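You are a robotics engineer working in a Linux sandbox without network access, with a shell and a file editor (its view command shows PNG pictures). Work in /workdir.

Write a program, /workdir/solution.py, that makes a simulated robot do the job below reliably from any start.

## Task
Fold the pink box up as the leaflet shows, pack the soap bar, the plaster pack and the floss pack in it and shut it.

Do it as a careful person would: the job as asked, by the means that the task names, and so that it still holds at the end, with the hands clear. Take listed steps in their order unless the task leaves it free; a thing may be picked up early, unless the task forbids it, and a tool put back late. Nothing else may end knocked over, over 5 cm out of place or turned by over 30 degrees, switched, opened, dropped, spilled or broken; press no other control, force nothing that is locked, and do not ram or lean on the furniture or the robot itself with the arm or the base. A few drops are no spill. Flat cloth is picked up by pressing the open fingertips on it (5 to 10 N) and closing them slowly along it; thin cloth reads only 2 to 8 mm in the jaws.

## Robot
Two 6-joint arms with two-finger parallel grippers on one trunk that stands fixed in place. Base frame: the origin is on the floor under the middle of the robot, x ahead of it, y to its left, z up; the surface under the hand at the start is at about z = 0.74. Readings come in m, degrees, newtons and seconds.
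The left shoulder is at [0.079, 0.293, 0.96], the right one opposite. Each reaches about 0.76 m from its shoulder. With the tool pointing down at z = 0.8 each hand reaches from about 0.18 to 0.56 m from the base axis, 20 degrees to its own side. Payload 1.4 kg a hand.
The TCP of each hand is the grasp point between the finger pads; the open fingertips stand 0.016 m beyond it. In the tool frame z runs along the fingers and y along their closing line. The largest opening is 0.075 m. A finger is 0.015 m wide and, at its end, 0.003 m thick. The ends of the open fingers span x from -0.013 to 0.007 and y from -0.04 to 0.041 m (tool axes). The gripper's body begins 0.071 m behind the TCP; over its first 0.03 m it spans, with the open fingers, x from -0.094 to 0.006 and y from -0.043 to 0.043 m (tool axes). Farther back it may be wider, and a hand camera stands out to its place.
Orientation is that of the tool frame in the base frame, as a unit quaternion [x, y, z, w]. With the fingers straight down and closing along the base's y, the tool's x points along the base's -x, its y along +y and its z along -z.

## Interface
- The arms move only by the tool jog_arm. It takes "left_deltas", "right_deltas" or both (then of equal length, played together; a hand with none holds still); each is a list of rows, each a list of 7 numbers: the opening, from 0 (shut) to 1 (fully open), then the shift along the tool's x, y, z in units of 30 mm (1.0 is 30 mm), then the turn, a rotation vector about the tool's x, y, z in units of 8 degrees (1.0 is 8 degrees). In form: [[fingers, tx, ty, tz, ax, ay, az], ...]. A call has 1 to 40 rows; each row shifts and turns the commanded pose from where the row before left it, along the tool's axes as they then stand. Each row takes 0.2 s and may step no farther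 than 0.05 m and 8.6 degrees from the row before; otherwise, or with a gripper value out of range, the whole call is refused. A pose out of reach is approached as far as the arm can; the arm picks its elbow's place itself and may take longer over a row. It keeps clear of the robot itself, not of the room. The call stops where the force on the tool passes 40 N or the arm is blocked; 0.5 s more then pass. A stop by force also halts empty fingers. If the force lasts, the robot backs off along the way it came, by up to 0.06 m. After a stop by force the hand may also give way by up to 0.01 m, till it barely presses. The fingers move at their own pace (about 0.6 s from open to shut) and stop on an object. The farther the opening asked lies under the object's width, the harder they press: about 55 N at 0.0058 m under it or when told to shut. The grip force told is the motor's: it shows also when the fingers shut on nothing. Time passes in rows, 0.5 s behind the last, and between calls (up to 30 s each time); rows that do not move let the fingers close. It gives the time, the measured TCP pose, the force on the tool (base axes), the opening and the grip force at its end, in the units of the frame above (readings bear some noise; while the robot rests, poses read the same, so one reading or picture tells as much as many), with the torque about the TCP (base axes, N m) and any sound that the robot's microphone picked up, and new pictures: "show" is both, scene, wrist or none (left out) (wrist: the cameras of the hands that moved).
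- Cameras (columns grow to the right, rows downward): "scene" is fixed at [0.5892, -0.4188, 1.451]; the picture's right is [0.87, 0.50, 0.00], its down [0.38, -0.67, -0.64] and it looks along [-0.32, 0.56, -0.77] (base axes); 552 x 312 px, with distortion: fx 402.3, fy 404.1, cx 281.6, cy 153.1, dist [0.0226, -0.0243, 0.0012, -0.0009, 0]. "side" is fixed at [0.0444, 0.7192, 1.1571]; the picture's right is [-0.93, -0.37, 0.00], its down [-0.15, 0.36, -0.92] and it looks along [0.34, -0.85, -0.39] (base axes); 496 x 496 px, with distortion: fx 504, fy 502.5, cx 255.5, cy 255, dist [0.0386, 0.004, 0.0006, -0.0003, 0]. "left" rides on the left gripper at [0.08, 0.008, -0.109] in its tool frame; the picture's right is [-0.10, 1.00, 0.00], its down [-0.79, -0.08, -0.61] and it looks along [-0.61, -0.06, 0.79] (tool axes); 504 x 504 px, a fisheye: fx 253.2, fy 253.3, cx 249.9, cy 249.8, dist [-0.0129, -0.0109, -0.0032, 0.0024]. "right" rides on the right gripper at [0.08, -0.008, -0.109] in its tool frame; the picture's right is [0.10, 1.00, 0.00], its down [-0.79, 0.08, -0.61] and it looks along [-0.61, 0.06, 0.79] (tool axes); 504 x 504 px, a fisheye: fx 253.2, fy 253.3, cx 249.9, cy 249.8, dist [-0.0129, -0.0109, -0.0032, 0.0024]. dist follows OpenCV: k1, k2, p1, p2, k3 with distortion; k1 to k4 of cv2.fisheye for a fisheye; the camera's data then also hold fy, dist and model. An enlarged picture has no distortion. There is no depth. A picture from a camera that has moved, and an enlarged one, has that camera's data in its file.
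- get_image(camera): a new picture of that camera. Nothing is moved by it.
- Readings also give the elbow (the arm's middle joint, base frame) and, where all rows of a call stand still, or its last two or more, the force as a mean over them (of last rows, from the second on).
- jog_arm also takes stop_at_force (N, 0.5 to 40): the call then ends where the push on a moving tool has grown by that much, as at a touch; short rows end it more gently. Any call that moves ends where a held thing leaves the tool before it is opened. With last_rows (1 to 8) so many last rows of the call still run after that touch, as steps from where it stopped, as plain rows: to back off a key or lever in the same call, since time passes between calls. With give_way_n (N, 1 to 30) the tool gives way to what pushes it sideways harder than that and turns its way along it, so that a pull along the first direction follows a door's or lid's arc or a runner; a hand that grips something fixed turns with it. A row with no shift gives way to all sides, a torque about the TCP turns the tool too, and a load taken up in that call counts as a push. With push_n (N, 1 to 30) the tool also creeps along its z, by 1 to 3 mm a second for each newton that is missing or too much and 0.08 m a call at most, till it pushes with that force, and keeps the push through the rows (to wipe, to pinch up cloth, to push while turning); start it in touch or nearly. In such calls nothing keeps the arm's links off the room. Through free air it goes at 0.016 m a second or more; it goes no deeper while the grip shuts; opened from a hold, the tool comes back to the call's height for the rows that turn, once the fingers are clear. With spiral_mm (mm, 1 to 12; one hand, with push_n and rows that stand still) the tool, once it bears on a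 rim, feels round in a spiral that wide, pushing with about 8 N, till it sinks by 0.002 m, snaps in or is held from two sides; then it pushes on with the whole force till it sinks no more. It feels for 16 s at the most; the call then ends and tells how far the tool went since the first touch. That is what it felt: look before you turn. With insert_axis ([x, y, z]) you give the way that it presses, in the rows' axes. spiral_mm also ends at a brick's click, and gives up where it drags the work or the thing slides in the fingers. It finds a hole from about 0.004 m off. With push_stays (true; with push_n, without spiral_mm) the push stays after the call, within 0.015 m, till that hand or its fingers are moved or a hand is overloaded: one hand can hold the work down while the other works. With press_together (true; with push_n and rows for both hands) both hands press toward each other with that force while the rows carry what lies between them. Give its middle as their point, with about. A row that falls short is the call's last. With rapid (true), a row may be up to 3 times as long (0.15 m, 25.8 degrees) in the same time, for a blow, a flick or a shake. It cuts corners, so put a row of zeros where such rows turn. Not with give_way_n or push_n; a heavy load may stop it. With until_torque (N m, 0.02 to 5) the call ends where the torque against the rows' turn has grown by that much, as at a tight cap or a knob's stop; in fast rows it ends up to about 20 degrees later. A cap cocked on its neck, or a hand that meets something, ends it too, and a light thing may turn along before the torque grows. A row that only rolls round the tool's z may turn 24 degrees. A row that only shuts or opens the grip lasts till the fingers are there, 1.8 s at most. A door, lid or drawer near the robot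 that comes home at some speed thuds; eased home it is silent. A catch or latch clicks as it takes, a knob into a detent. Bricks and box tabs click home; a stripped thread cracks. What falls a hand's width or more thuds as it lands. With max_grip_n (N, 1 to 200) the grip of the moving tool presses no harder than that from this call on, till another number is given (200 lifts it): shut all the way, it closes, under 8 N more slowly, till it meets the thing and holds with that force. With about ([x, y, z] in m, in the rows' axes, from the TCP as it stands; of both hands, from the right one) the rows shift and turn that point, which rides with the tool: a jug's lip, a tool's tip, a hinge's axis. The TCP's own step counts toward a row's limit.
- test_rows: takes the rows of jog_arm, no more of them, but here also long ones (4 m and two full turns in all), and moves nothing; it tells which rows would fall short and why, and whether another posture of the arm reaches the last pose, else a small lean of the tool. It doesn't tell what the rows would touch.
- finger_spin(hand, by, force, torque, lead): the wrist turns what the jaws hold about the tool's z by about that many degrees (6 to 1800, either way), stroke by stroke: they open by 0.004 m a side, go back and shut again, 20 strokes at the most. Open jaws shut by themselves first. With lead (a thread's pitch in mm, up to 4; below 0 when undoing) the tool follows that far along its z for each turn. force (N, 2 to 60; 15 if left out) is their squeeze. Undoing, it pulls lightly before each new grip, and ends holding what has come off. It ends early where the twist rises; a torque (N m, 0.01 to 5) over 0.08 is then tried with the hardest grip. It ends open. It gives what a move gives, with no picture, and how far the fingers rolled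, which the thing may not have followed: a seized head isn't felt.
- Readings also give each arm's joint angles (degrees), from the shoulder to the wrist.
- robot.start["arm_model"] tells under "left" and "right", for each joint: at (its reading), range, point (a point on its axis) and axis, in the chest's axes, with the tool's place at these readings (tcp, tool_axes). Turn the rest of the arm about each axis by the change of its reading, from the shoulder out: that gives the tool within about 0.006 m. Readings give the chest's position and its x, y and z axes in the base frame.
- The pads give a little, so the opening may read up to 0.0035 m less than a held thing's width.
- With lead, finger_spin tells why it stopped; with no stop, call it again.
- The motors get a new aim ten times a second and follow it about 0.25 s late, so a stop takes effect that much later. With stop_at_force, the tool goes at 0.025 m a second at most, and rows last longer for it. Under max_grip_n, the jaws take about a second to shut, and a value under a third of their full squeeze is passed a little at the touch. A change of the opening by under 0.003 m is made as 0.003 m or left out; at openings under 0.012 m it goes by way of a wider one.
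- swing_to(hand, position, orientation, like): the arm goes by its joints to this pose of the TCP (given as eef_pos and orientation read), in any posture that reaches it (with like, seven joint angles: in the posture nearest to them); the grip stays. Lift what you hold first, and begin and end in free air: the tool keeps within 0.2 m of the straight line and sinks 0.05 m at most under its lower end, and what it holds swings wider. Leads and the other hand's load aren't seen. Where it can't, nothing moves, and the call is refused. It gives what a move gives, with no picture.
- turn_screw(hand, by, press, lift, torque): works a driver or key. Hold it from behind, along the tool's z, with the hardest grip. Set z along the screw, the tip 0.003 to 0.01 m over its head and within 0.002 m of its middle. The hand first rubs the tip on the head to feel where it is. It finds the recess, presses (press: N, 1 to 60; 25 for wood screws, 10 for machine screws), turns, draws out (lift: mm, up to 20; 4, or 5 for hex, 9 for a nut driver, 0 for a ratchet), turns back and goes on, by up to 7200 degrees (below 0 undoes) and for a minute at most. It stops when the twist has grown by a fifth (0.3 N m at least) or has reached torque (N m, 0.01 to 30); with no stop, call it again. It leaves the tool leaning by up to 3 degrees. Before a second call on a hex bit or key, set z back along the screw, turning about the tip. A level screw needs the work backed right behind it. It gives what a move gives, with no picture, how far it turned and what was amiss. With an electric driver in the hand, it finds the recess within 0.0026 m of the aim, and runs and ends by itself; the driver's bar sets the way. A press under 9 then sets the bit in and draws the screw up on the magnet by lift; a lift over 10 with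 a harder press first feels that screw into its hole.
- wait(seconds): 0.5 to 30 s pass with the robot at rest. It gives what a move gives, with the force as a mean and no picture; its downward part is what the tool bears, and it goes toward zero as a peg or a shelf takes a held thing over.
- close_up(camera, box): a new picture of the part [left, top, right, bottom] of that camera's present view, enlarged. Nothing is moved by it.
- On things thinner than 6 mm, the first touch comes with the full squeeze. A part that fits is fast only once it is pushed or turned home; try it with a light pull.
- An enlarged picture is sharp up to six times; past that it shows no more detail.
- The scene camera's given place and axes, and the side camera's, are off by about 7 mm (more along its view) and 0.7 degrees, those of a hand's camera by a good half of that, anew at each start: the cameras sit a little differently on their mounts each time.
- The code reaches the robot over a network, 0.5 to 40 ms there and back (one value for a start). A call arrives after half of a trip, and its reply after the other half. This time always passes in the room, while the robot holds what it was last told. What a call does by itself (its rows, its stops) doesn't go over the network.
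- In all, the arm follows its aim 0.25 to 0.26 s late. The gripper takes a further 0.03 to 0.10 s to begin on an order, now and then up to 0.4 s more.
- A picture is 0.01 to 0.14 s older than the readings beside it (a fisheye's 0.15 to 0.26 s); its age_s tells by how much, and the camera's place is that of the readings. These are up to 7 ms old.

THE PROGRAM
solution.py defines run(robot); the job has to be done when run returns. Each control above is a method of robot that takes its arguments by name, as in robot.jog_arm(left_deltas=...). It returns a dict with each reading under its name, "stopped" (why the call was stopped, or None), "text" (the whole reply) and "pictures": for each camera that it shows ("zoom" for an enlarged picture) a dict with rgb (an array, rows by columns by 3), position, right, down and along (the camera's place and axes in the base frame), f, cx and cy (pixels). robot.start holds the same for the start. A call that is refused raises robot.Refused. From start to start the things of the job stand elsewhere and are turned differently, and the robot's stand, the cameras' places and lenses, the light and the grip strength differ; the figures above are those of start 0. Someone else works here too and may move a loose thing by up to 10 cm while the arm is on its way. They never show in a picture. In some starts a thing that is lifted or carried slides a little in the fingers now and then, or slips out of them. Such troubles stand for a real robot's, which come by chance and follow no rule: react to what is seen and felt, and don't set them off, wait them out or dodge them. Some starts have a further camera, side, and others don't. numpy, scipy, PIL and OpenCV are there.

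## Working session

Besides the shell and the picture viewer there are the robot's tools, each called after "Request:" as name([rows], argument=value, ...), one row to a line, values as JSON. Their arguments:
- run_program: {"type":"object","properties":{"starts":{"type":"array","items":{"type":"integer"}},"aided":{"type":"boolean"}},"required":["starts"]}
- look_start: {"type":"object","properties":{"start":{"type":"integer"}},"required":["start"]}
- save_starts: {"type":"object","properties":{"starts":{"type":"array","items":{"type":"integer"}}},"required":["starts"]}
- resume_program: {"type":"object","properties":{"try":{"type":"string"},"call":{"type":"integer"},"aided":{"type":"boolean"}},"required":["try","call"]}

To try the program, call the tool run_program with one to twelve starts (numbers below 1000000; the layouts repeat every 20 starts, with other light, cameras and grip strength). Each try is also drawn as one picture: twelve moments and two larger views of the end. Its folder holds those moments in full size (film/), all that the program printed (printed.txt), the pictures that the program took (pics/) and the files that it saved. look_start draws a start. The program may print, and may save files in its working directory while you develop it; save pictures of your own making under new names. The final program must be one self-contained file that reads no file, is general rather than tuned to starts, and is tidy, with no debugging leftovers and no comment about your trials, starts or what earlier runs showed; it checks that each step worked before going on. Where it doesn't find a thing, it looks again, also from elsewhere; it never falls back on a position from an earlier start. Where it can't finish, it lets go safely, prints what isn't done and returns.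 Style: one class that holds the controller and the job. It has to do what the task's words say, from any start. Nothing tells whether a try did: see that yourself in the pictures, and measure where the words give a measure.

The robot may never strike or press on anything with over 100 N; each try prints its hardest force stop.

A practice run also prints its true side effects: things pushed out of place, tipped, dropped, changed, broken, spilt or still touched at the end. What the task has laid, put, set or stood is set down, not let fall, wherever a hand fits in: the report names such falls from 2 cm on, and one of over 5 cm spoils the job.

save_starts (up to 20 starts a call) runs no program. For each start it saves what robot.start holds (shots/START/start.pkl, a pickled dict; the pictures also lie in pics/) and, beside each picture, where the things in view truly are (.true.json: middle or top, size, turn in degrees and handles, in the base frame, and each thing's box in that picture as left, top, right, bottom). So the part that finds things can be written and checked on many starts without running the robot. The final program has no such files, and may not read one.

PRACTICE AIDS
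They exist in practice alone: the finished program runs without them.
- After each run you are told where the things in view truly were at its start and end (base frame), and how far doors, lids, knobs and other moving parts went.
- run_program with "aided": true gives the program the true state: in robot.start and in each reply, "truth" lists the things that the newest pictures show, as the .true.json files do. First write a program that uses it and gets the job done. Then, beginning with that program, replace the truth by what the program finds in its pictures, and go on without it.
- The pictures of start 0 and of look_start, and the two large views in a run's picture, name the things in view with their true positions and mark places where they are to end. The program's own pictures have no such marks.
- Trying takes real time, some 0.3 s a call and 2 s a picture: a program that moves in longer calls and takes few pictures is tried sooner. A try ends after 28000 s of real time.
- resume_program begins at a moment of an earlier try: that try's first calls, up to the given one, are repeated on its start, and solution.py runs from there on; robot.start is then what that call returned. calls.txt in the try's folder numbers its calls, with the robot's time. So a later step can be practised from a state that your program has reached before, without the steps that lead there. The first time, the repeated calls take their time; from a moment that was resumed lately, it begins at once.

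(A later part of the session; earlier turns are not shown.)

```bash
cd /workdir && cat src/00_head.py src/10_arm.py
```

```text
"""Fold a roll-end postal box from its flat blank, pack three things in it and shut it.

Box frame: origin on the table under the middle of the base, y toward the lid, x toward the side that lies
farther from the robot. It is left-handed where the lid lies to the robot's right, so that the same moves
serve with the hands' parts swapped. Places in the box frame and openings are in mm, the room is in metres.
"""
import re
from collections import namedtuple
from contextlib import suppress
from itertools import product

import cv2
import numpy as np
from scipy.ndimage import map_coordinates
from scipy.spatial.transform import Rotation

MM = 0.001
HANDS = ("left", "right")
JOINTS = [0, 1, 3, 4, 5, 6]
OPENING = 75
CARD = 3 * MM
X, Y, UP = np.eye(3)
SIDE, END = {1: "far", -1: "near"}, {1: "back", -1: "front"}
COMPLIANCE = 1.1 / np.array([80, 80, 80, 10, 10, 10])


def mirrored(points):
    return [(-x, y) for x, y in reversed(points)]


def symmetric(half):
    return half + mirrored(half)


def blank_panels():
    """Name: (parent, point on the crease, crease direction, outline), in mm on the flat blank."""
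    side = [(86.5, -78.3), (135.4, -78.3), (135.4, 78.3), (86.5, 78.3)]
    front_ear = [(89.5, -137.7), (123.2, -137.7), (133.4, -118), (133.4, -78.3), (89.5, -78.3)]
    back_ear = [(89.5, 78.3), (133.4, 78.3), (133.4, 113.7), (123, 133.7), (89.5, 133.7)]
    wing = [(82.2, 136), (92.6, 139.5), (105.3, 151.3), (114.3, 164.6), (122.8, 181.6), (122.8, 260), (82.2, 277.3)]
    inner = [(29.5, -184.2), (32.5, -187.2), (62.5, -187.2), (65.5, -184.2), (80.7, -184.2), (83.5, -137.3)]
    return {
        "base": (None, (0, 0), (1, 0), symmetric([(86.5, -81.6), (86.5, 81.6)])),
        "far side": ("base", (86.5, 0), (0, -1), side),
        "near side": ("base", (-86.5, 0), (0, 1), mirrored(side)),
        "far front ear": ("far side", (0, -78.3), (-1, 0), front_ear),
        "near front ear": ("near side", (0, -78.3), (-1, 0), mirrored(front_ear)),
        "far back ear": ("far side", (0, 78.3), (1, 0), back_ear),
        "near back ear": ("near side", (0, 78.3), (1, 0), mirrored(back_ear)),
        "front wall": ("base", (0, -81.6), (-1, 0), symmetric([(88, -130.6), (88, -81.6)])),
        "wall top": ("front wall", (0, -130.6), (-1, 0), symmetric([(83.5, -137.3), (83.5, -130.6)])),
        "inner wall": ("wall top", (0, -137.3), (-1, 0), symmetric(inner)),
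        "back wall": ("base", (0, 81.6), (1, 0), symmetric([(86.5, 81.6), (86.5, 130.7)])),
        "lid": ("back wall", (0, 130.7), (1, 0), symmetric([(82.2, 130.7), (82.2, 283.6)])),
        "far wing": ("lid", (82.2, 0), (0, -1), wing),
        "near wing": ("lid", (-82.2, 0), (0, 1), mirrored(wing)),
        "flap": ("lid", (0, 283.6), (1, 0), symmetric([(76.7, 283.6), (65.2, 324)])),
    }


PANELS = blank_panels()
CREASES = list(PANELS)[1:]

# Length, width and height of the things to pack, and their places in the box (mm).
GOODS = {"soap bar": (78, 50, 20), "plaster pack": (70, 46, 19), "floss pack": (56, 48, 18)}
SLOTS = {"soap bar": (0, 38), "plaster pack": (-33, -26), "floss pack": (40, -25)}
TABLE = 0.74
TIP = np.array([2, 0, 15.5])
ROBOT_PLATE = np.array(list(product([0.15, 0.17], np.arange(-0.45, 0.45, 0.015), [0.8, 0.83, 0.853])))

# Where the box best stands for a stage of the work (m; y counts toward its lid), the rectangles that have to be free
# of things then, and the points that have to be over the table and at least so far (m) from the robot.
Stage = namedtuple("Stage", "x y footprint outposts")
TRAY, FLAT_FRONT = [(-90, -90), (92, 325)], [(-90, -188), (92, 0)]
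FLAT_SIDE, FLAT_WING = [(0, -138), (150, 134)], [(0, 136), (123, 277)]
NEAR_WALL, NEAR_EDGE = [((-95, -80), 0.2), ((-95, 80), 0.2)], [((-139, -55), 0.212), ((-139, 39), 0.212)]
STAGES = {
    "blank": Stage(0.39, -0.03, [TRAY, FLAT_FRONT, FLAT_WING, FLAT_SIDE], NEAR_WALL + NEAR_EDGE),
    "far side": Stage(0.365, -0.03, [TRAY, FLAT_FRONT, FLAT_WING, FLAT_SIDE], [((-75, -80), 0.22), ((-75, 80), 0.22)]),
    "near side": Stage(0.365, -0.03, [TRAY, FLAT_FRONT, FLAT_WING], NEAR_WALL + NEAR_EDGE),
    "front": Stage(0.365, -0.03, [TRAY, FLAT_FRONT, FLAT_WING], NEAR_WALL),
    "far wing": Stage(0.36, -0.09, [TRAY, FLAT_WING, [(0, 205), (145, 250)]], NEAR_WALL),
    "near wing": Stage(0.38, -0.09, [TRAY], NEAR_WALL + [((-127, 228), 0.25)]),
    "packing": Stage(0.36, -0.04, [TRAY, [(0, -90), (115, 250)]], NEAR_WALL + [((0, 0), 0.34), ((0, 300), 0.335)]),
}

# How a panel is creased from the table: the end whose hand pushes, the point of the edge (mm) with that hand's yaw, opening
# and lean, the degrees to which it is pushed, at which it comes to rest, and the least that will do, and the other hand's hold.
Crease = namedtuple("Crease", "end edge yaw width lean top rest least hold axes")
FOLDS = {
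    "far side": Crease(-1, (135.4, -55, 0), 90, 70, 28, 143, 78, 74, (15, 52), (-90, 33, 0)),
    "near side": Crease(-1, (-135.4, -55, 0), 90, 70, 28, 143, 78, 74, (-15, 52), (-90, 33, 0)),
    "far wing": Crease(1, (122.8, 228, 0), -90, 54, 30, 156, 93, 87, (0, 187), (0, 0, 40)),
    "near wing": Crease(1, (-122.8, 228, 0), -90, 54, 30, 156, 93, 87, (0, 187), (0, 0, 40)),
    "flap": Crease(1, (0, 324, 0), 0, 54, 8, 110, 62, 50, (0, 187), (0, 0, 40)),
}

# Fingertip paths that fold the front: y and z (mm), the hand's lean and roll, its opening, and its push along y and z (N).
HOOK = [(-165, 28, 0, 40, 0, 0.7, 0.7), (-156, 49, 0, 20, 0, 1.5, 0.5), (-137, 66, 0, -5, 0, 2.5, -0.5), (-119, 68, 0, -28, 0, 3.5, -2),
        (-103, 61, 0, -28, 0, 3.5, -2.5), (-97, 57, 0, -25, 0, 3, -3)]
RAISE = [(-150, 5, 0, 55, 75, 0, 0), (-128, 6, 0, 55, 75, 0.5, 1), (-119, 18, 0, 56, 75, 1.5, 2.5), (-111, 27, 0, 58, 75, 2, 2),
         (-101, 33, 0, 58, 75, 3, 1.5), (-90, 37, 0, 58, 75, 3.5, 0), (-81, 37, 0, 58, 75, 4, -1.5)]
PRESS = [(-83, 35, 0, 52, 56, 3.5, -2), (-83, 35, 0, 40, 50, 2.5, -3), (-83, 35, 0, 28, 45, 1.5, -5), (-83, 35, 0, 20, 42, 1, -6),
         (-83, 34, 0, 11, 40, 0.5, -7)]
SQUEEZE = [(-83, 27, -6, 0, 31, 1, -5), (-83, 26, -16, 1, 24, 1, -3), (-83, 24, -24, 1, 15, 0, -3)]

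# Places in the estimator's state: the box, its creases, then the errors of each arm and fixed camera.
BOX, HANDED = slice(0, 4), 4
FOLD = {name: 5 + i for i, name in enumerate(CREASES)}
SHAPE = 5 + len(CREASES)
ARM_PRIOR = {
    "zero": [0.015, 0.015, 0.015, 0.02, 0.02, 0.05],
    "gain": [0.01] * 6,
    "sag": [0.0, 0.0015, 0.0015, 0.008, 0.01, 0.0],
    "play": [0.002, 0.001, 0.001, 0.002, 0.002, 0.003],
    "local": [0.002, 0.002, 0.003, 0.004, 0.004, 0.004],
    "foot": [0.002] * 3 + [0.004] * 3,
    "mount": [0.003] * 3 + [0.005] * 3,
}
ARM_SIZE = 6 * len(ARM_PRIOR)
ARM = {hand: {kind: slice(SHAPE + i * ARM_SIZE + 6 * j, SHAPE + i * ARM_SIZE + 6 * j + 6)
              for j, kind in enumerate(ARM_PRIOR)} for i, hand in enumerate(HANDS)}
FIXED = {name: slice(SHAPE + 2 * ARM_SIZE + 6 * i, SHAPE + 2 * ARM_SIZE + 6 * i + 6)
         for i, name in enumerate(("scene", "side"))}
STATES = SHAPE + 2 * ARM_SIZE + 12


# A true tool pose, an opening, and the (force, point) pairs that the hand is to press with there.
Aim = namedtuple("Aim", "pose width pushes")

# A picture and the true pose of its camera.
View = namedtuple("View", "picture camera")


class Failed(Exception):
    """A step of the job could not be done."""


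def unit(v):
    return np.asarray(v, float) / np.linalg.norm(v)


def skew(v):
    return np.array([[0, -v[2], v[1]], [v[2], 0, -v[0]], [-v[1], v[0], 0]])


def exp_turn(vector):
    """Rotation matrix of a rotation vector in radians."""
    return cv2.Rodrigues(np.asarray(vector, float))[0]


def log_turn(matrix):
    return Rotation.from_matrix(matrix).as_rotvec()


def turn(axis, degrees):
    return exp_turn(unit(axis) * np.radians(degrees))


def frame(position, rotation):
    pose = np.eye(4)
    pose[:3, :3], pose[:3, 3] = rotation, position
    return pose


def nudge(six):
    return frame(six[:3], exp_turn(six[3:]))


def carry(pose, points):
    return np.asarray(points, float) @ pose[:3, :3].T + pose[:3, 3]


def between(a, b, share):
    rotation = a[:3, :3] @ exp_turn(share * log_turn(a[:3, :3].T @ b[:3, :3]))
    return frame(a[:3, 3] + share * (b[:3, 3] - a[:3, 3]), rotation)


def gap(a, b):
    """Distance and angle between two poses."""
    return np.linalg.norm(a[:3, 3] - b[:3, 3]), np.degrees(np.linalg.norm(log_turn(a[:3, :3].T @ b[:3, :3])))


def stance(yaw=0, lean=0, roll=0):
    """Tool axes. At yaw 0 the jaws close along y, lean points the fingers toward x and roll toward y."""
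    return turn(UP, yaw) @ turn(X, roll) @ turn(Y, -lean) @ np.diag([-1.0, 1.0, -1.0])


def drawn_back(aim, back, up=0):
    """The aim, drawn back along the fingers and lifted (mm), without its pushes."""
    return Aim(frame(up * MM * UP, np.eye(3)) @ aim.pose @ frame(-back * MM * UP, np.eye(3)), aim.width, ())


def outside(points, low, high):
    """How far the nearest of the points lies outside a block; below 0 if one lies in it."""
    return np.maximum(np.subtract(low, points), np.subtract(points, high)).max(-1).min()


def wrapped(angle, period=2 * np.pi):
    return (angle + period / 2) % period - period / 2


def polar(degrees):
    return np.cos(np.radians(degrees)), np.sin(np.radians(degrees))


def given_camera(picture):
    axes = np.array([picture["right"], picture["down"], picture["along"]]).T
    return frame(picture["position"], Rotation.from_matrix(axes).as_matrix())


def project(picture, camera, points):
    """Pixels of points, for the lens of this picture standing at this pose."""
    x, y, z = np.moveaxis((points - camera[:3, 3]) @ camera[:3, :3], -1, 0)
    k = picture.get("dist")
    if picture.get("model") == "fisheye":
        radius = np.hypot(x, y) + 1e-12
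        angle = np.arctan2(radius, z)
        scale = angle * np.polyval([k[3], k[2], k[1], k[0], 1], np.minimum(angle, 1.2) ** 2) / radius
        x, y = x * scale, y * scale
    else:
        x, y = x / np.maximum(z, MM), y / np.maximum(z, MM)
        if k is not None:
            r2 = np.minimum(x * x + y * y, 1.0)
            scale = np.polyval([k[4], k[1], k[0], 1], r2)
            x, y = (x * scale + 2 * k[2] * x * y + k[3] * (r2 + 2 * x * x),
                    y * scale + 2 * k[3] * x * y + k[2] * (r2 + 2 * y * y))
    return np.stack([picture["cx"] + picture["f"] * x, picture["cy"] + picture.get("fy", picture["f"]) * y], -1)


def sample(image, pixels):
    return map_coordinates(image, [pixels[..., 1], pixels[..., 0]], order=1, cval=np.nan)


def box_frame(shape):
    return frame(shape[:3], exp_turn(UP * shape[3]) @ np.diag([np.sign(shape[HANDED]), 1, 1]))


def panel_poses(shape):
    """Pose of each panel (mapping flat-blank points to the room) and each crease's point and axis."""
    poses = {"base": box_frame(shape) @ frame(UP * CARD / 2, np.eye(3))}
    axes = {}
    for name in CREASES:
        parent, point, direction, _ = PANELS[name]
        point, direction = np.array([*point, 0]) * MM, np.array([*direction, 0.0])
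        rotation = exp_turn(direction * shape[FOLD[name]])
        poses[name] = poses[parent] @ frame(point - rotation @ point, rotation)
        axes[name] = carry(poses[parent], point), poses[parent][:3, :3] @ direction * np.sign(shape[HANDED])
    return poses, axes


def crease_of(name):
    """A point on a panel's crease and the way out from it to the panel's edge, on the flat blank."""
    _, point, direction, _ = PANELS[name]
    return np.array([*point, 0.0]), np.cross(UP, [*direction, 0.0])


def outline(name):
    return np.array(PANELS[name][3], float) * MM


def on_panel(name, points, margin=0.0):
    """Whether flat-blank points lie on the panel's convex hull, widened by the margin."""
    corners = cv2.convexHull(outline(name).astype(np.float32))[:, 0].astype(float)
    along = np.roll(corners, -1, 0) - corners
    outward = np.c_[along[:, 1], -along[:, 0]] / np.linalg.norm(along, axis=1)[:, None]
    return (points[..., :2] @ outward.T - (corners * outward).sum(1) < margin).all(-1)


def rim_samples(name, step=5 * MM):
    """Points along a panel's outline, their outward normals, and the panel (or "") creased on there."""
    corners = outline(name)
    relatives = [other for other in PANELS if PANELS[other][0] == name or other == PANELS[name][0]]
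    points, normals = [], []
    for a, b in zip(corners, np.roll(corners, -1, 0)):
        length = np.linalg.norm(b - a)
        if length > 10 * MM:
            count = max(1, round((length - 5 * MM) / step))
            along = (b - a) / length
            for distance in 2.5 * MM + (np.arange(count) + 0.5) / count * (length - 5 * MM):
                points.append([*(a + along * distance), 0])
                normals.append([along[1], -along[0], 0])
    points, normals = np.array(points), np.array(normals)
    joined = np.full(len(points), "", object)
    for other in relatives:
        joined[on_panel(other, points + 0.5 * MM * normals)] = other
    return points, normals, joined


def overhead(view, middle, cells, step):
    """The view as seen from straight above, on a square grid of a level plane; rows go along x. Black where unseen."""
    offsets = np.arange(-cells, cells + 1) * step
    points = np.stack(np.meshgrid(offsets, offsets, [0.0], indexing="ij"), -1)[:, :, 0] + middle
    pixels = project(view.picture, view.camera, points).astype(np.float32)
    return cv2.remap(view.picture["rgb"], pixels[..., 0], pixels[..., 1], cv2.INTER_LINEAR).astype(np.float32)


def shadow(view, faces, middle, cells, step):
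    """The cells of such a grid that the faces (polygons in the room) hide from the view."""
    eye, hidden = view.camera[:3, 3], np.zeros((2 * cells + 1,) * 2, np.uint8)
    for face in faces:
        reach = 1 / np.maximum((eye[2] - face[:, 2:]) / (eye[2] - middle[2]), 0.25)
        corners = (eye + (face - eye) * reach - middle)[:, 1::-1] / step + cells
        cv2.fillPoly(hidden, [np.round(corners * 16).astype(np.int32)], 1, shift=4)
    return hidden


def balanced(rgb):
    """Colours as shares of those of the pale table nearby."""
    light = rgb.mean(-1)
    pale = (np.ptp(rgb, axis=-1) < 0.2 * light) & (light > 0.55 * np.percentile(light, 90))
    if pale.sum() < 50:
        return rgb / 180
    typical = np.median(rgb[pale], axis=0)
    pale &= np.ptp(rgb / typical, axis=-1) < 0.07 * light / typical.mean()
    small = cv2.resize(np.dstack([rgb, np.ones_like(light)]) * pale[..., None], (24, 24), interpolation=cv2.INTER_AREA)
    near = cv2.resize(cv2.GaussianBlur(small, (0, 0), 1.2), light.shape[::-1]) + 0.01 * np.r_[typical, 1]
    return (rgb * near[..., 3:] / near[..., :3]).astype(np.float32)


def disc(radius):
    return cv2.getStructuringElement(cv2.MORPH_ELLIPSE, (2 * round(radius) + 1,) * 2)


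def likeness(name, rgb, step):
    """Two layers of an overhead picture: how much it looks like the named thing, and like what that stands on."""
    red, green, blue = np.moveaxis(balanced(rgb), -1, 0)
    total = red + green + blue + 0.1
< truncated lines 329-456 >
... for _ in range(25):
            now, points, axes = self.forward(hand, joints)
            miss = np.r_[pose[:3, 3] - now[:3, 3], log_turn(pose[:3, :3] @ now[:3, :3].T)]
            if np.abs(miss).max() < 2e-4:
                return joints
            jacobian = np.vstack([np.cross(axes, now[:3, 3] - points).T, axes.T])
            step = np.linalg.solve(jacobian.T @ jacobian + 1e-5 * np.eye(6), jacobian.T @ miss)
            joints = joints + step * min(1.0, 0.5 / np.abs(step).max())
        return None

    def joint_room(self, hand, joints):
        """Degrees left to the nearest joint limit; the stretched elbow counts as one."""
        if joints is None:
            return -90.0
        low, high = np.array(self.model[hand]["range"], float)[JOINTS].T
        low[2] = max(low[2], 20.0)
        return min((np.degrees(joints) - low).min(), (high - np.degrees(joints)).min())

    def error_factors(self, hand, joints):
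        """What each kind of joint error is multiplied by in this posture."""
        tool, points, axes = self.forward(hand, joints)
        masses = [(1.4, points[1:3].mean(0)), (1.0, points[2:4].mean(0)), (0.45, points[4]), (0.4, points[5]),
                  (0.7, carry(tool, [-0.04, 0, -0.1]))]
        torque = np.array([sum(mass * 9.81 * np.cross(UP, centre - points[j]) @ axes[j]
                               for mass, centre in masses[max(j - 1, 0):]) for j in range(6)])
        middle = np.radians([35, 35, 90, 35, 90, 0])
        return {"zero": np.ones(6), "gain": joints - middle, "sag": torque - [0, 10, 5, 0, 0, 0],
                "play": self.slack[hand], "local": np.ones(6)}

    def true_tool(self, hand, joints, about=None):
        """Where the tool truly is at these joint readings.

        With about (a point in the tool frame) also the derivative of its shift and turn by the state.
        """
        places, factors = ARM[hand], self.error_factors(hand, joints)
        tool, points, axes = self.forward(hand, joints + sum(self.state[places[k]] * f for k, f in factors.items()))
        foot = frame(points[0], np.eye(3))
        tool = foot @ nudge(self.state[places["foot"]]) @ np.linalg.inv(foot) @ tool
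        if about is None:
            return tool
        point = carry(tool, about)
        by_joint = np.vstack([np.cross(axes, point - points).T, axes.T])
        derivative = np.zeros((6, STATES))
        for kind, factor in factors.items():
            derivative[:, places[kind]] = by_joint * factor
        derivative[:, places["foot"]] = np.block([[np.eye(3), -skew(point - points[0])], [np.zeros((3, 3)), np.eye(3)]])
        return tool, derivative

    def tool(self, hand):
        return self.true_tool(hand, self.joints[hand])

    def as_read(self, hand, pose, seed):
        """The reading, and its joint angles, at which the tool truly stands at this pose."""
        aim, joints = pose, seed
        for _ in range(2):
            joints = self.inverse(hand, aim, joints)
            if joints is None:
                return aim, None
            aim = pose @ np.linalg.inv(self.true_tool(hand, joints)) @ self.forward(hand, joints)[0]
        return aim, self.inverse(hand, aim, joints)

    def travelled(self, hand, joints):
        """Note a change of posture: the gears' play goes to one side, and local errors are forgotten."""
        change = joints - self.joints[hand]
        self.joints[hand] = joints
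        self.slack[hand] = np.clip(self.slack[hand] - change / 0.005, -1, 1)
        place, keep = ARM[hand]["local"], np.exp(-np.linalg.norm(change) / 1.0)
        self.state[place] *= keep
        self.covariance[place] *= keep
        self.covariance[:, place] *= keep
        self.covariance[place, place] += np.diag((1 - keep ** 2) * np.square(ARM_PRIOR["local"]))

    def reach(self, hand, pose):
        """Joint angles for a true pose, whatever the arm's present posture; None where there are none."""
        foot = self.forward(hand, self.joints[hand])[1][0]
        bearing = np.arctan2(pose[1, 3] - foot[1], pose[0, 3] - foot[0])
        twist = wrapped(bearing - np.arctan2(-pose[1, 0], -pose[0, 0]))
        side = 1 if hand == "right" else -1
        joints = self.as_read(hand, pose, [side * bearing, 0.6, 1.6, 0.6, 1.6, side * twist])[1]
        return joints if self.joint_room(hand, joints) > 2 else None

    def leaning(self, hand, pose):
        """The pose, leaned away from the arm's foot by as little as brings it within reach."""
        across = np.cross(pose[:3, 3] - self.forward(hand, self.joints[hand])[1][0], UP)
        for lean in (0, 5, 10, 15, 20, 25, 30, 40, 50, -10, -20):
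            leaned = frame(pose[:3, 3], turn(across, lean) @ pose[:3, :3])
            if self.reach(hand, leaned) is not None:
                return leaned
        raise Failed(f"the {hand} arm cannot reach {np.round(pose[:3, 3], 3).tolist()}")

    def adapted(self, hand, aim):
        """The aim, leaned if the arm cannot get there from its present posture."""
        joints = self.as_read(hand, aim.pose, self.joints[hand])[1]
        return aim if self.joint_room(hand, joints) > 1 else aim._replace(pose=self.leaning(hand, aim.pose))

    # ---------------------------------------------------------------- motion

    def take_reading(self, reply):
        self.reading = reply
        self.clicks += reply.get("heard", "").count("click")
        for hand in HANDS:
            joints = self.inverse(hand, self.read_pose(hand), self.read_joints(hand))
            self.travelled(hand, self.read_joints(hand) if joints is None else joints)
        if reply.get("stopped"):
            self.command = {hand: self.read_pose(hand) for hand in HANDS}
            self.adrift |= set(HANDS)

    def wait(self, seconds):
        self.take_reading(self.robot.wait(seconds=seconds))

    def jog(self, steps, **options):
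        """Command each hand's list of (pose as read, opening), one a row. Returns whether all rows ran."""
        for first in range(0, len(next(iter(steps.values()))), 40):
            rows, poses = {hand: [] for hand in steps}, {hand: [self.command[hand]] for hand in steps}
            for hand in steps:
                for pose, width in steps[hand][first:first + 40]:
                    step = np.linalg.inv(poses[hand][-1]) @ pose
                    shift, twist = step[:3, 3], log_turn(step[:3, :3])
                    rows[hand].append([float(v) for v in (width / OPENING, *(shift / 0.03), *(np.degrees(twist) / 8))])
                    poses[hand].append(poses[hand][-1] @ nudge(np.r_[shift, twist]))
            reply = self.robot.jog_arm(**{hand + "_deltas": rows[hand] for hand in steps}, **options)
            short = re.search(r"out of reach.*?row (\d+)", reply["text"])
            for hand in steps:
                done = int(short[1]) - 1 if short else len(rows[hand])
                self.command[hand], self.opening[hand] = poses[hand][done], rows[hand][min(done, len(rows[hand]) - 1)][0] * OPENING
            self.take_reading(reply)
            if reply["stopped"] or short:
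                self.adrift |= set(steps)
                return False
        return True

    def swing(self, hand, pose):
        """Go by the joints to a true pose in free air; this also makes the commanded pose known again after a stop."""
        pose, joints = self.as_read(hand, pose, self.reach(hand, pose))
        reply = self.robot.swing_to(hand=hand, position=pose[:3, 3].tolist(), like=np.insert(np.degrees(joints), 2, 0).tolist(),
                                    orientation=Rotation.from_matrix(pose[:3, :3]).as_quat().tolist())
        self.command[hand] = pose
        self.adrift.discard(hand)
        self.take_reading(reply)

    def pressing(self, hand, joints, pushes):
        """The pose to command so that the soft joints, held at these angles, give these pushes."""
        _, points, axes = self.forward(hand, joints)
        torque = sum(np.cross(axes, point - points) @ force for force, point in pushes)
        return self.forward(hand, joints + torque * COMPLIANCE)[0]

    def command_for(self, hand, aim):
        """The command under which the soft joints come to rest at the aim, pressing as it asks."""
        pose, joints = self.as_read(hand, aim.pose, self.joints[hand])
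        if self.joint_room(hand, joints) < 0.5:
            raise Failed(f"the {hand} arm cannot reach {np.round(aim.pose[:3, 3], 3).tolist()}")
        self.travelled(hand, joints)
        return self.pressing(hand, joints, aim.pushes) if aim.pushes else pose

    def move_both(self, plans, pace=30, **options):
        """Take the hands through their aims together, along straight lines, by at most pace (mm) a row."""
        steps = {hand: [(self.command[hand], self.opening[hand])] for hand in plans}
        for aims in zip(*plans.values()):
            legs = {hand: (*steps[hand][-1], self.command_for(hand, aim), aim.width) for hand, aim in zip(plans, aims)}
            gaps = np.array([gap(start, end) for start, _, end, _ in legs.values()])
            count = max(1, int(np.ceil((gaps / [pace * MM, 8]).max())))
            for hand, (start, first, end, last) in legs.items():
                steps[hand] += [(between(start, end, share), last if min(first, last) == 0 else first + share * (last - first))
                                for share in np.arange(1, count + 1) / count]
        return self.jog({hand: rows[1:] for hand, rows in steps.items()}, **options)

    def move(self, hand, aims, pace=30, **options):
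        return self.move_both({hand: aims}, pace, **options)

    def insist(self, hand, aim):
        """Go to the aim, although card that gives way between the fingers stops the arm."""
        for _ in range(8):
            if self.move(hand, [aim], 5):
                return True
            if "held thing" not in self.reading["text"]:
                break
        return False

    def settle(self, hand, aim, within=0.7 * MM):
        """Work against the joints' friction until the tool rests at the aim."""
        for _ in range(3):
            miss = aim.pose[:3, 3] - self.tool(hand)[:3, 3]
            if np.linalg.norm(miss) < within:
                return
            shifted = frame(np.clip(miss, -6 * MM, 6 * MM), np.eye(3)) @ self.command[hand]
            self.jog({hand: [(shifted, self.opening[hand])]})

    def follow(self, hand, aims, pace=6):
        """Go through the aims one by one, making up at each for what the load held the tool back at the last."""
        offset = np.zeros(3)
        for aim in aims:
            self.move(hand, [aim._replace(pose=frame(offset, np.eye(3)) @ aim.pose)], pace)
            offset = np.clip(offset + 0.7 * (aim.pose[:3, 3] - self.tool(hand)[:3, 3]), -15 * MM, 15 * MM)

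    def jaws(self, hand, width, force=200):
        """Open or shut the fingers, squeezing with no more than the force. Returns the opening reached."""
        self.jog({hand: [(self.command[hand], min(width, OPENING))]}, max_grip_n=force)
        return self.width(hand)

    def width(self, hand):
        return self.reading[hand + "_width"] / MM

    def raised(self, hand, pose, height, out=0.0):
        rise = max(0.0, self.state[2] + height * MM - pose[2, 3])
        return self.leaning(hand, frame([out, 0, rise], np.eye(3)) @ pose)

    def regain(self, hand, height):
        """Lift a hand after a stop, farther out where the robot's body is in the way, and make its command known again."""
        for out in (0, 0.05, 0.1):
            pose = self.raised(hand, self.tool(hand), height, out)
            if self.move(hand, [Aim(pose, self.opening[hand], ())], 45):
                break
        self.swing(hand, pose)

    def travel(self, hand, aim, height=None):
        """Go up to the height (by default one that clears the box), across by the joints, and down to the aim."""
        height = height or (200 if self.angle("back wall") > 10 else 120)
        if hand in self.adrift:
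            self.regain(hand, height)
        start, end = self.raised(hand, self.tool(hand), height), self.raised(hand, aim.pose, height)
        first, last = self.reach(hand, start), self.reach(hand, end)
        count = max(1, int(np.ceil(np.abs(last - first).max() / 0.25)))
        across = [self.true_tool(hand, first + (last - first) * k / count) for k in range(1, count + 1)]
        aims = [Aim(start, self.opening[hand], ())] + [Aim(pose, aim.width, ()) for pose in across] + [aim]
        if not self.move(hand, aims, 45) or gap(self.tool(hand), aim.pose)[0] > 25 * MM:
            self.adrift.add(hand)
            raise Failed(f"the {hand} hand has not got to where it was sent")

    def ease(self, hand, rise=0, back=0):
        """Stop pressing where the hand now is, then lift it and draw its fingers back along their length (mm)."""
        here = drawn_back(Aim(self.tool(hand), self.opening[hand], ()), 0, 0.15 * np.clip(self.reading[hand + "_force"][2], 0, 25))
        aims = [here] + [drawn_back(here, back, rise)] * bool(rise or back)
        self.move(hand, [self.adapted(hand, aim) for aim in aims], 20)

    def park(self, hand, height=None):
        side = 1 if hand == "left" else -1
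        pose = frame([0.29, side * 0.36, self.state[2] + 0.24], stance(-side * 45, 5))
        if hand in self.adrift or gap(self.tool(hand), pose)[0] > 0.03:
            self.travel(hand, Aim(pose, self.opening[hand], ()), height)

    def aim(self, point, axes, width=0, finger=0, force=None, other_force=None):
        """Aim that puts a fingertip (1 or -1; 0 for their middle) at a point of the box frame.

        That fingertip presses with the force, and the opposite one with the other force.
        """
        box, point = box_frame(self.state), np.array(point, float)
        tip = TIP + finger * width / 2 * Y
        pose = box @ frame((point - axes @ tip) * MM, axes) @ np.diag([1, np.sign(self.state[HANDED]), 1, 1])
        places = (force, point), (other_force, point - axes[:, 1] * finger * width)
        return Aim(pose, width, [(box[:3, :3] @ push, carry(box, at * MM)) for push, at in places if push is not None])

    def hand_at(self, end):
        """The hand on the side of the box's lid (1) or of its front (-1)."""
        return "left" if end * np.cos(self.state[3]) > 0 else "right"

    def within_reach(self, hand, aims):
        return all(self.reach(hand, aim.pose) is not None for aim in aims)

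    def clear_of_robot(self, hand, aim):
        """Whether the command for an aim that presses, which lies beyond the aim, keeps off the robot's plate."""
        joints = self.reach(hand, aim.pose)
        return joints is not None and self.leeway(aim._replace(pose=self.pressing(hand, joints, aim.pushes)), ROBOT_PLATE) > 3

    def fingertip(self, hand, finger=0):
        """Where a fingertip is in the box frame."""
        tip = (TIP + np.sign(self.state[HANDED]) * finger * self.width(hand) / 2 * Y) * MM
        return carry(np.linalg.inv(box_frame(self.state)) @ self.tool(hand), tip) / MM
```

```bash
cd /workdir && sed -n 326,405p src/00_head.py; sed -n 1,52p src/10_arm.py
```

```text
    """Two layers of an overhead picture: how much it looks like the named thing, and like what that stands on."""
    red, green, blue = np.moveaxis(balanced(rgb), -1, 0)
    total = red + green + blue + 0.1
    pink = ((red - green) / total > 0.055) & ((red - green) / total < 0.3) & (blue > 0.9 * green) & (total > 0.4)
    like, ground = pink, total > 1.5
    if name in GOODS:
        like = {"soap bar": (green - blue) / total > 0.14,
                "plaster pack": (red - np.maximum(green, blue)) / total > 0.22,
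                "floss pack": (blue > red) & (blue > 1.08) | ((blue - red) / total > 0.03) & (blue > 0.7)}[name]
        like = cv2.morphologyEx((like & (total > 0.3)).astype(np.uint8), cv2.MORPH_CLOSE, disc(5 * MM / step))
        for blob in cv2.findContours(like, cv2.RETR_EXTERNAL, cv2.CHAIN_APPROX_SIMPLE)[0]:
            if max(cv2.minAreaRect(blob)[1]) * step < 0.11:
                cv2.fillConvexPoly(like, cv2.convexHull(blob), 1)
        ground = pink | ground & (np.abs(red - blue) / total < 0.12)
    return np.dstack([np.where(like, 1, -1.0 * (total > 1.5)), np.where(like, -1, ground)]).astype(np.float32)


def match(name, views, faces_at, middle, yaws, span, radius, step):
    """How well a thing's shadow fits its colour, for each yaw and each shift from the middle by up to span.

    Each view that shows the thing wholly adds about 1 there.
    """
    cells = round(radius / step)
    scores = np.zeros((len(yaws),) + (2 * round(span / step) + 1,) * 2, np.float32)
    for view in views:
        layers = likeness(name, overhead(view, middle, cells + round(span / step), step), step)
        for score, yaw in zip(scores, yaws):
            inside = shadow(view, faces_at(yaw), middle, cells, step)
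            ring = cv2.dilate(inside, disc(9 * MM / step)) - inside
            pattern = np.dstack([part / max(part.sum(), 1) / 2 for part in (inside, ring)])
            score += cv2.matchTemplate(layers, pattern.astype(np.float32), cv2.TM_CCORR)
    return scores


def best_match(scores, middle, yaws, step):
    """The best place (x, y, yaw) of a match, and its score."""
    turned, row, column = np.unravel_index(scores.argmax(), scores.shape)
    return np.r_[middle[:2] + (np.array([row, column]) - scores.shape[1] // 2) * step, yaws[turned]], float(scores.max())


def block_faces(name, place, table):
    """The faces that show a thing's colour: of the white floss pack only the top does."""
    length, width, height = np.multiply(GOODS[name], MM)
    ring = np.array([(1, 1, 0), (-1, 1, 0), (-1, -1, 0), (1, -1, 0)]) * (length / 2, width / 2, 0)
    low = carry(frame([*place[:2], table], exp_turn(UP * place[2])), ring)
    high = low + height * UP
    sides = [np.array([low[i - 1], low[i], high[i], high[i - 1]]) for i in range(4)]
    return [high] + sides * (name != "floss pack")


def box_faces(shape):
    return [carry(pose, np.c_[outline(name), np.zeros(len(outline(name)))]) for name, pose in panel_poses(shape)[0].items()]


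def misfit(view, shape):
    """Shares of the box's picture in which card shows beside a box of this shape, and in which the table shows through it."""
    red, green, blue = np.moveaxis(cv2.GaussianBlur(view.picture["rgb"].astype(np.float32), (0, 0), 1), -1, 0)
    pinkness = (red - green) / (red + green + 20)
    pink = (pinkness > 0.07) & (pinkness < 0.35) & (blue > 0.85 * green)
    pale = (pinkness < 0.04) & (green > 0.6 * np.percentile(green, 90))
    inside = np.zeros(pink.shape, np.uint8)
    for name, pose in panel_poses(shape)[0].items():
        cv2.fillPoly(inside, [np.round(project(view.picture, view.camera, carry(pose, RIMS[name][0]))).astype(np.int32)], 1)
    blobs = cv2.connectedComponents(cv2.morphologyEx(pink.astype(np.uint8), cv2.MORPH_OPEN, disc(2)))[1]
    card = np.isin(blobs, blobs[inside > 0]) & (blobs > 0)
    slack = disc(3 * MM * view.picture["f"] / np.linalg.norm(view.camera[:3, 3] - shape[:3]) + 1)
    return np.array([(card & (cv2.dilate(inside, slack) == 0)).sum(), (pale & (cv2.erode(inside, slack) > 0)).sum()]) / max(inside.sum(), 1)


def panel_grid(name):
    corners = outline(name)
    spans = [np.linspace(low, high, 2 + round((high - low) / 0.012)) for low, high in zip(corners.min(0), corners.max(0))]
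    grid = np.array(list(product(*spans, [0.0])))
    return grid[on_panel(name, grid, 0.1 * MM)]


RIMS = {name: rim_samples(name) for name in PANELS}
GRIDS = {name: np.vstack([panel_grid(name), RIMS[name][0]]) for name in PANELS}


class BoxPacker:
    """Controller for the two arms, estimator of the box and of the arms' errors, and the job itself."""

    def __init__(self, robot):
        self.robot = robot
        self.reading = robot.start
        self.model = robot.start["arm_model"]
        self.chest = frame(robot.start["chest position"], np.array(robot.start["chest axes"]).T)
        self.command = {hand: self.read_pose(hand) for hand in HANDS}
        self.opening = {hand: OPENING for hand in HANDS}
        self.joints = {hand: self.read_joints(hand) for hand in HANDS}
        self.slack = {hand: np.zeros(6) for hand in HANDS}
        self.mount = {hand: np.linalg.inv(self.read_pose(hand)) @ given_camera(robot.start["pictures"][hand])
                      for hand in HANDS}
        self.adrift, self.clicks = set(), 0
        self.goods, self.packed, self.carried = {}, {}, None
        self.table_edge, self.row_end, self.site = None, None, None
        self.state = np.zeros(STATES)
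        spread = np.zeros(STATES)
        spread[BOX] = 0.01, 0.01, 0.003, 0.03
        for hand in HANDS:
            for kind, values in ARM_PRIOR.items():
                spread[ARM[hand][kind]] = values
        for place in FIXED.values():
            spread[place] = [0.006] * 3 + [0.01] * 3
        self.covariance = np.diag(spread ** 2)

    # ---------------------------------------------------------------- kinematics

    def read_pose(self, hand):
        return frame(self.reading[hand + "_eef_pos"], Rotation.from_quat(self.reading[hand + "_orientation"]).as_matrix())

    def read_joints(self, hand):
        return np.radians(self.reading[hand + "_joint angles"])[JOINTS]

    def forward(self, hand, joints):
        """Tool pose, and a point on and the direction of each joint's axis."""
        model = self.model[hand]
        pose, points, axes = self.chest, [], []
        for angle, j in zip(joints, JOINTS):
            point, axis = np.array(model["point"][j]), unit(model["axis"][j])
            points.append(carry(pose, point))
            axes.append(pose[:3, :3] @ axis)
            rotation = exp_turn(axis * (angle - np.radians(model["at"][j])))
            pose = pose @ frame(point - rotation @ point, rotation)
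        return pose @ frame(model["tcp"], np.array(model["tool_axes"]).T), np.array(points), np.array(axes)

    def inverse(self, hand, pose, seed):
        """Joint angles near the seed that give the pose; None where there are none."""
        joints = np.array(seed)
        for _ in range(25):
            now, points, axes = self.forward(hand, joints)
```

```bash
cd /workdir && cat src/20_see.py
```

```text
    # ---------------------------------------------------------------- estimation

    def absorb(self, derivative, miss, noise):
        """Kalman update with measurements that miss their prediction by this much."""
        spread = derivative @ self.covariance @ derivative.T + np.diag(np.square(noise) * np.ones(len(miss)))
        gain = np.linalg.solve(spread, derivative @ self.covariance).T
        self.state += gain @ miss
        self.covariance -= gain @ spread @ gain.T

    def expect(self, name, degrees, doubt):
        """Forget what was known of a crease, and take it to stand within doubt of these degrees."""
        place = FOLD[name]
        self.state[place] = np.radians(degrees)
        self.covariance[place], self.covariance[:, place] = 0, 0
        self.covariance[place, place] = np.radians(doubt) ** 2

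    def unsettle(self, shift, degrees):
        """Allow for the box having been moved by about that much."""
        self.covariance[BOX, BOX] += np.diag([shift * MM, shift * MM, 0, np.radians(degrees)]) ** 2

    def angle(self, name):
        return np.degrees(self.state[FOLD[name]])

    def camera(self, name, picture):
        """A camera's true pose, and the derivative of its shift and turn by the state."""
        if name in FIXED:
            given, error = given_camera(picture), self.state[FIXED[name]]
            derivative = np.zeros((6, STATES))
            derivative[:, FIXED[name]] = np.eye(6)
            return frame(given[:3, 3] + error[:3], exp_turn(error[3:]) @ given[:3, :3]), derivative
        mount = self.mount[name] @ nudge(self.state[ARM[name]["mount"]])
        tool, derivative = self.true_tool(name, self.joints[name], about=mount[:3, 3])
        pose = tool @ mount
        derivative[:, ARM[name]["mount"]] = np.kron(np.eye(2), pose[:3, :3])
        return pose, derivative

    def find_fingertips(self, hand, picture):
        """Learn how the hand's camera sits on its mount from where it shows the open fingertips."""
        bright = picture["rgb"].max(-1).astype(np.float32)
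        along, across = np.arange(-26, 16, 0.25), np.arange(-18, 18, 0.25)
        place = ARM[hand]["mount"]
        for side in (-1, 1):
            tip = np.array([4.5 * MM, side * (self.reading[hand + "_width"] / 2 + 1.2 * MM), 16.5 * MM])
            mount = self.mount[hand] @ nudge(self.state[place])
            pixel = project(picture, mount, tip)
            ahead = unit(pixel - project(picture, mount, tip + np.array([0, side, -10]) * MM))
            aside = np.array([-ahead[1], ahead[0]])
            patch = sample(bright, pixel + along[:, None, None] * ahead + across[None, :, None] * aside)
            dark, light = np.percentile(patch, [4, 70])
            labels = cv2.connectedComponents((patch < (dark + light) / 2).astype(np.uint8))[1]
            if light < 1.6 * dark or not labels[0].any():
                continue
            finger = labels == np.bincount(labels[0][labels[0] > 0]).argmax()
            end = np.nonzero(finger.any(1))[0].max()
            near_end = finger[max(end - 12, 0):end - 4]
            if end < 20 or end > len(along) - 4 or near_end.sum(1).max() > 40:
                continue
            seen = pixel + along[end] * ahead + (near_end * across).sum() / near_end.sum() * aside
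            derivative = np.zeros((2, STATES))
            derivative[:, place] = np.array([project(picture, mount @ nudge(1e-4 * e), tip) - pixel for e in np.eye(6)]).T / 1e-4
            self.absorb(derivative, seen - pixel, 0.5)

    def visible_rims(self, shape, camera):
        """Sample points on the rims of the panels' faces that the camera sees."""
        poses, _ = panel_poses(shape)
        eye = camera[:3, 3]
        parts = []
        for index, (name, (points, normals, joined)) in enumerate(RIMS.items()):
            facing = np.sign(carry(np.linalg.inv(poses[name]), eye)[2])
            keep = joined == ""
            parts.append((np.full(keep.sum(), index), points[keep] + facing * CARD / 2 * UP, normals[keep]))
        owner, points, normals = (np.concatenate(column) for column in zip(*parts))
        stack = np.array(list(poses.values()))[owner]
        room = np.einsum("nij,nj->ni", stack[:, :3, :3], points) + stack[:, :3, 3]
        seen = np.ones(len(owner), bool)
        for index, name in enumerate(PANELS):
            back = np.linalg.inv(poses[name])
            local, origin = carry(back, room), carry(back, eye)
            behind = (local[:, 2] * np.sign(origin[2]) < -CARD) & (owner != index)
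            share = local[:, 2] / (local[:, 2] - origin[2] + 1e-12)
            seen &= ~(behind & on_panel(name, local + share[:, None] * (origin - local), 1.5 * MM))
        return owner[seen], points[seen], normals[seen]

    @staticmethod
    def rim_pixels(picture, camera, shape, owner, points):
        """Pixels of panel points and their derivative by the camera's pose and the box's shape."""
        poses, axes = panel_poses(shape)
        stack = np.array(list(poses.values()))[owner]
        room = np.einsum("nij,nj->ni", stack[:, :3, :3], points) + stack[:, :3, 3]
        pixels = project(picture, camera, room)
        by_point = np.stack([project(picture, camera, room + 1e-5 * e) - pixels for e in np.eye(3)], -1) / 1e-5
        motion = np.zeros((len(room), 3, 6 + SHAPE))
        motion[:, :, :3], motion[:, :, 6:9] = -np.eye(3), np.eye(3)
        for k, e in enumerate(np.eye(3)):
            motion[:, :, 3 + k] = -np.cross(e, room - camera[:3, 3])
        motion[:, :, 9] = np.cross(UP, room - shape[:3])
        for index, name in enumerate(PANELS):
            rows = owner == index
            while name != "base":
                motion[rows, :, 6 + FOLD[name]] = np.cross(axes[name][1], room[rows] - axes[name][0])
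                name = PANELS[name][0]
        return pixels, by_point @ motion

    @staticmethod
    def match_rims(layers, pixels, normals, reach):
        """Offset along each normal of the step from pink card to something else; nan where none shows."""
        offsets = np.arange(-reach - 4, reach + 4.01, 0.5)
        pinkness, light, redness = (sample(layer, pixels[:, None] + normals[:, None] * offsets[:, None]) for layer in layers)
        fits = (pinkness[:, :-16] > 0.07) & (pinkness[:, 16:] < 0.05) & (light[:, 16:] > 0.65 * light[:, :-16])
        step = np.nan_to_num(np.where(fits, redness[:, 6:-10] - redness[:, 10:-6], 0))
        rows, best = np.arange(len(step)), step.argmax(1)
        inside = np.clip(best, 1, step.shape[1] - 2)
        a, b, c = (step[rows, inside + k] for k in (-1, 0, 1))
        fine = np.clip(0.5 * (a - c) / np.minimum(a - 2 * b + c, -1e-6), -0.5, 0.5)
        return np.where((b > 8) & (best == inside), offsets[8:-8][inside] + 0.5 * fine, np.nan)

    def fit_picture(self, name, picture):
        """Fit the box's outline to a picture and update the state."""
        rgb = cv2.GaussianBlur(picture["rgb"].astype(np.float32), (0, 0), 0.7)
        redness = rgb[..., 0] - rgb[..., 1]
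        layers = redness / (rgb[..., 0] + rgb[..., 1] + 20), rgb.mean(-1), redness
        start, derivative = self.camera(name, picture)
        link = np.vstack([derivative, np.eye(SHAPE, STATES)])
        prior = link @ self.covariance @ link.T + np.diag([0.0003 ** 2] * 3 + [0.001 ** 2] * 3 + [1e-10] * SHAPE)
        firmness = np.linalg.inv(prior)
        change = np.zeros(6 + SHAPE)

        def shifted():
            return frame(start[:3, 3] + change[:3], exp_turn(change[3:6]) @ start[:3, :3]), self.state[:SHAPE] + change[6:]

        for reach in (30, 20, 12, 6, 4, 3):
            camera, shape = shifted()
            owner, points, outward = self.visible_rims(shape, camera)
            pixels, _ = self.rim_pixels(picture, camera, shape, owner, points)
            along = self.rim_pixels(picture, camera, shape, owner, points + MM * np.cross(UP, outward))[0] - pixels
            out = self.rim_pixels(picture, camera, shape, owner, points + MM * outward)[0] - pixels
            normals = np.c_[along[:, 1], -along[:, 0]] / (np.linalg.norm(along, axis=1)[:, None] + 1e-9)
            normals *= np.sign((normals * out).sum(1))[:, None]
            found = self.match_rims(layers, pixels, normals, reach)
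            good = np.isfinite(found)
            if good.sum() < 20:
                return
            owner, points, normals, targets = owner[good], points[good], normals[good], (pixels + found[:, None] * normals)[good]
            for _ in range(4):
                pixels, slope = self.rim_pixels(picture, *shifted(), owner, points)
                miss, slope = ((targets - pixels) * normals).sum(1), np.einsum("ni,nij->nj", normals, slope)
                width = max(0.7, reach / 5)
                weight = 1 / (1 + (miss / width) ** 2) / (1.5 * width) ** 2
                evidence = slope.T @ (slope * weight[:, None])
                change += np.linalg.solve(evidence + firmness, slope.T @ (weight * miss) - firmness @ change)
        gain = self.covariance @ link.T @ firmness
        self.state += gain @ change
        self.covariance -= gain @ (prior - np.linalg.inv(evidence + firmness)) @ gain.T
        self.covariance = (self.covariance + self.covariance.T) / 2

    def view(self, name):
        """A picture taken at rest, and the true pose of its camera."""
        self.wait(0.5)
        return self.placed(name, self.robot.get_image(camera=name)["pictures"][name])

    def placed(self, name, picture):
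        return View(picture, self.camera(name, picture)[0])

    def fit_view(self, name, view):
        """Fit the box to a view. Returns the misfit that is left."""
        self.fit_picture(name, view.picture)
        return misfit(self.placed(name, view.picture), self.state).sum()

    def look(self, hand, view=None):
        """Learn from a hand's camera how the box stands. Fails if it has been moved, so that the step begins anew."""
        view = view or self.view(hand)
        before = self.state.copy(), self.covariance.copy()
        miss = self.fit_view(hand, view)
        if miss > 0.04:
            fitted, self.state, self.covariance = (self.state, self.covariance), before[0].copy(), before[1].copy()
            self.search_box([view])
            if self.fit_view(hand, view) > 0.8 * miss:
                self.state, self.covariance = fitted if miss < 0.25 else before
            if miss >= 0.25 or np.linalg.norm(self.state[:2] - before[0][:2]) > 20 * MM:
                raise Failed("the box is not where it was")
        return self.placed(hand, view.picture)

    def choose_angles(self, names, views):
        """Take these creases to stand as they are believed to, unless other angles fit the views clearly better."""
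        def cost(angles):
            for name, degrees in zip(names, angles):
                self.expect(name, degrees, 8)
            return np.mean([misfit(view, self.state).sum() for view in views]) + 0.006 * (angles != believed)

        believed = tuple(map(self.angle, names))
        cost(min([believed, *product((0, 20, 40, 60, 80, 95), repeat=len(names))], key=cost))

    def inspect(self, hand, name, degrees):
        """Look whether a crease stands at about these degrees or has sprung back, and measure it."""
        view = self.view(hand)
        self.expect(name, degrees, 8)
        self.unsettle(2, 1)
        self.fit_picture(hand, view.picture)
        self.choose_angles([name], [self.placed(hand, view.picture)])
        self.unsettle(2, 1)
        self.look(hand, view)
```

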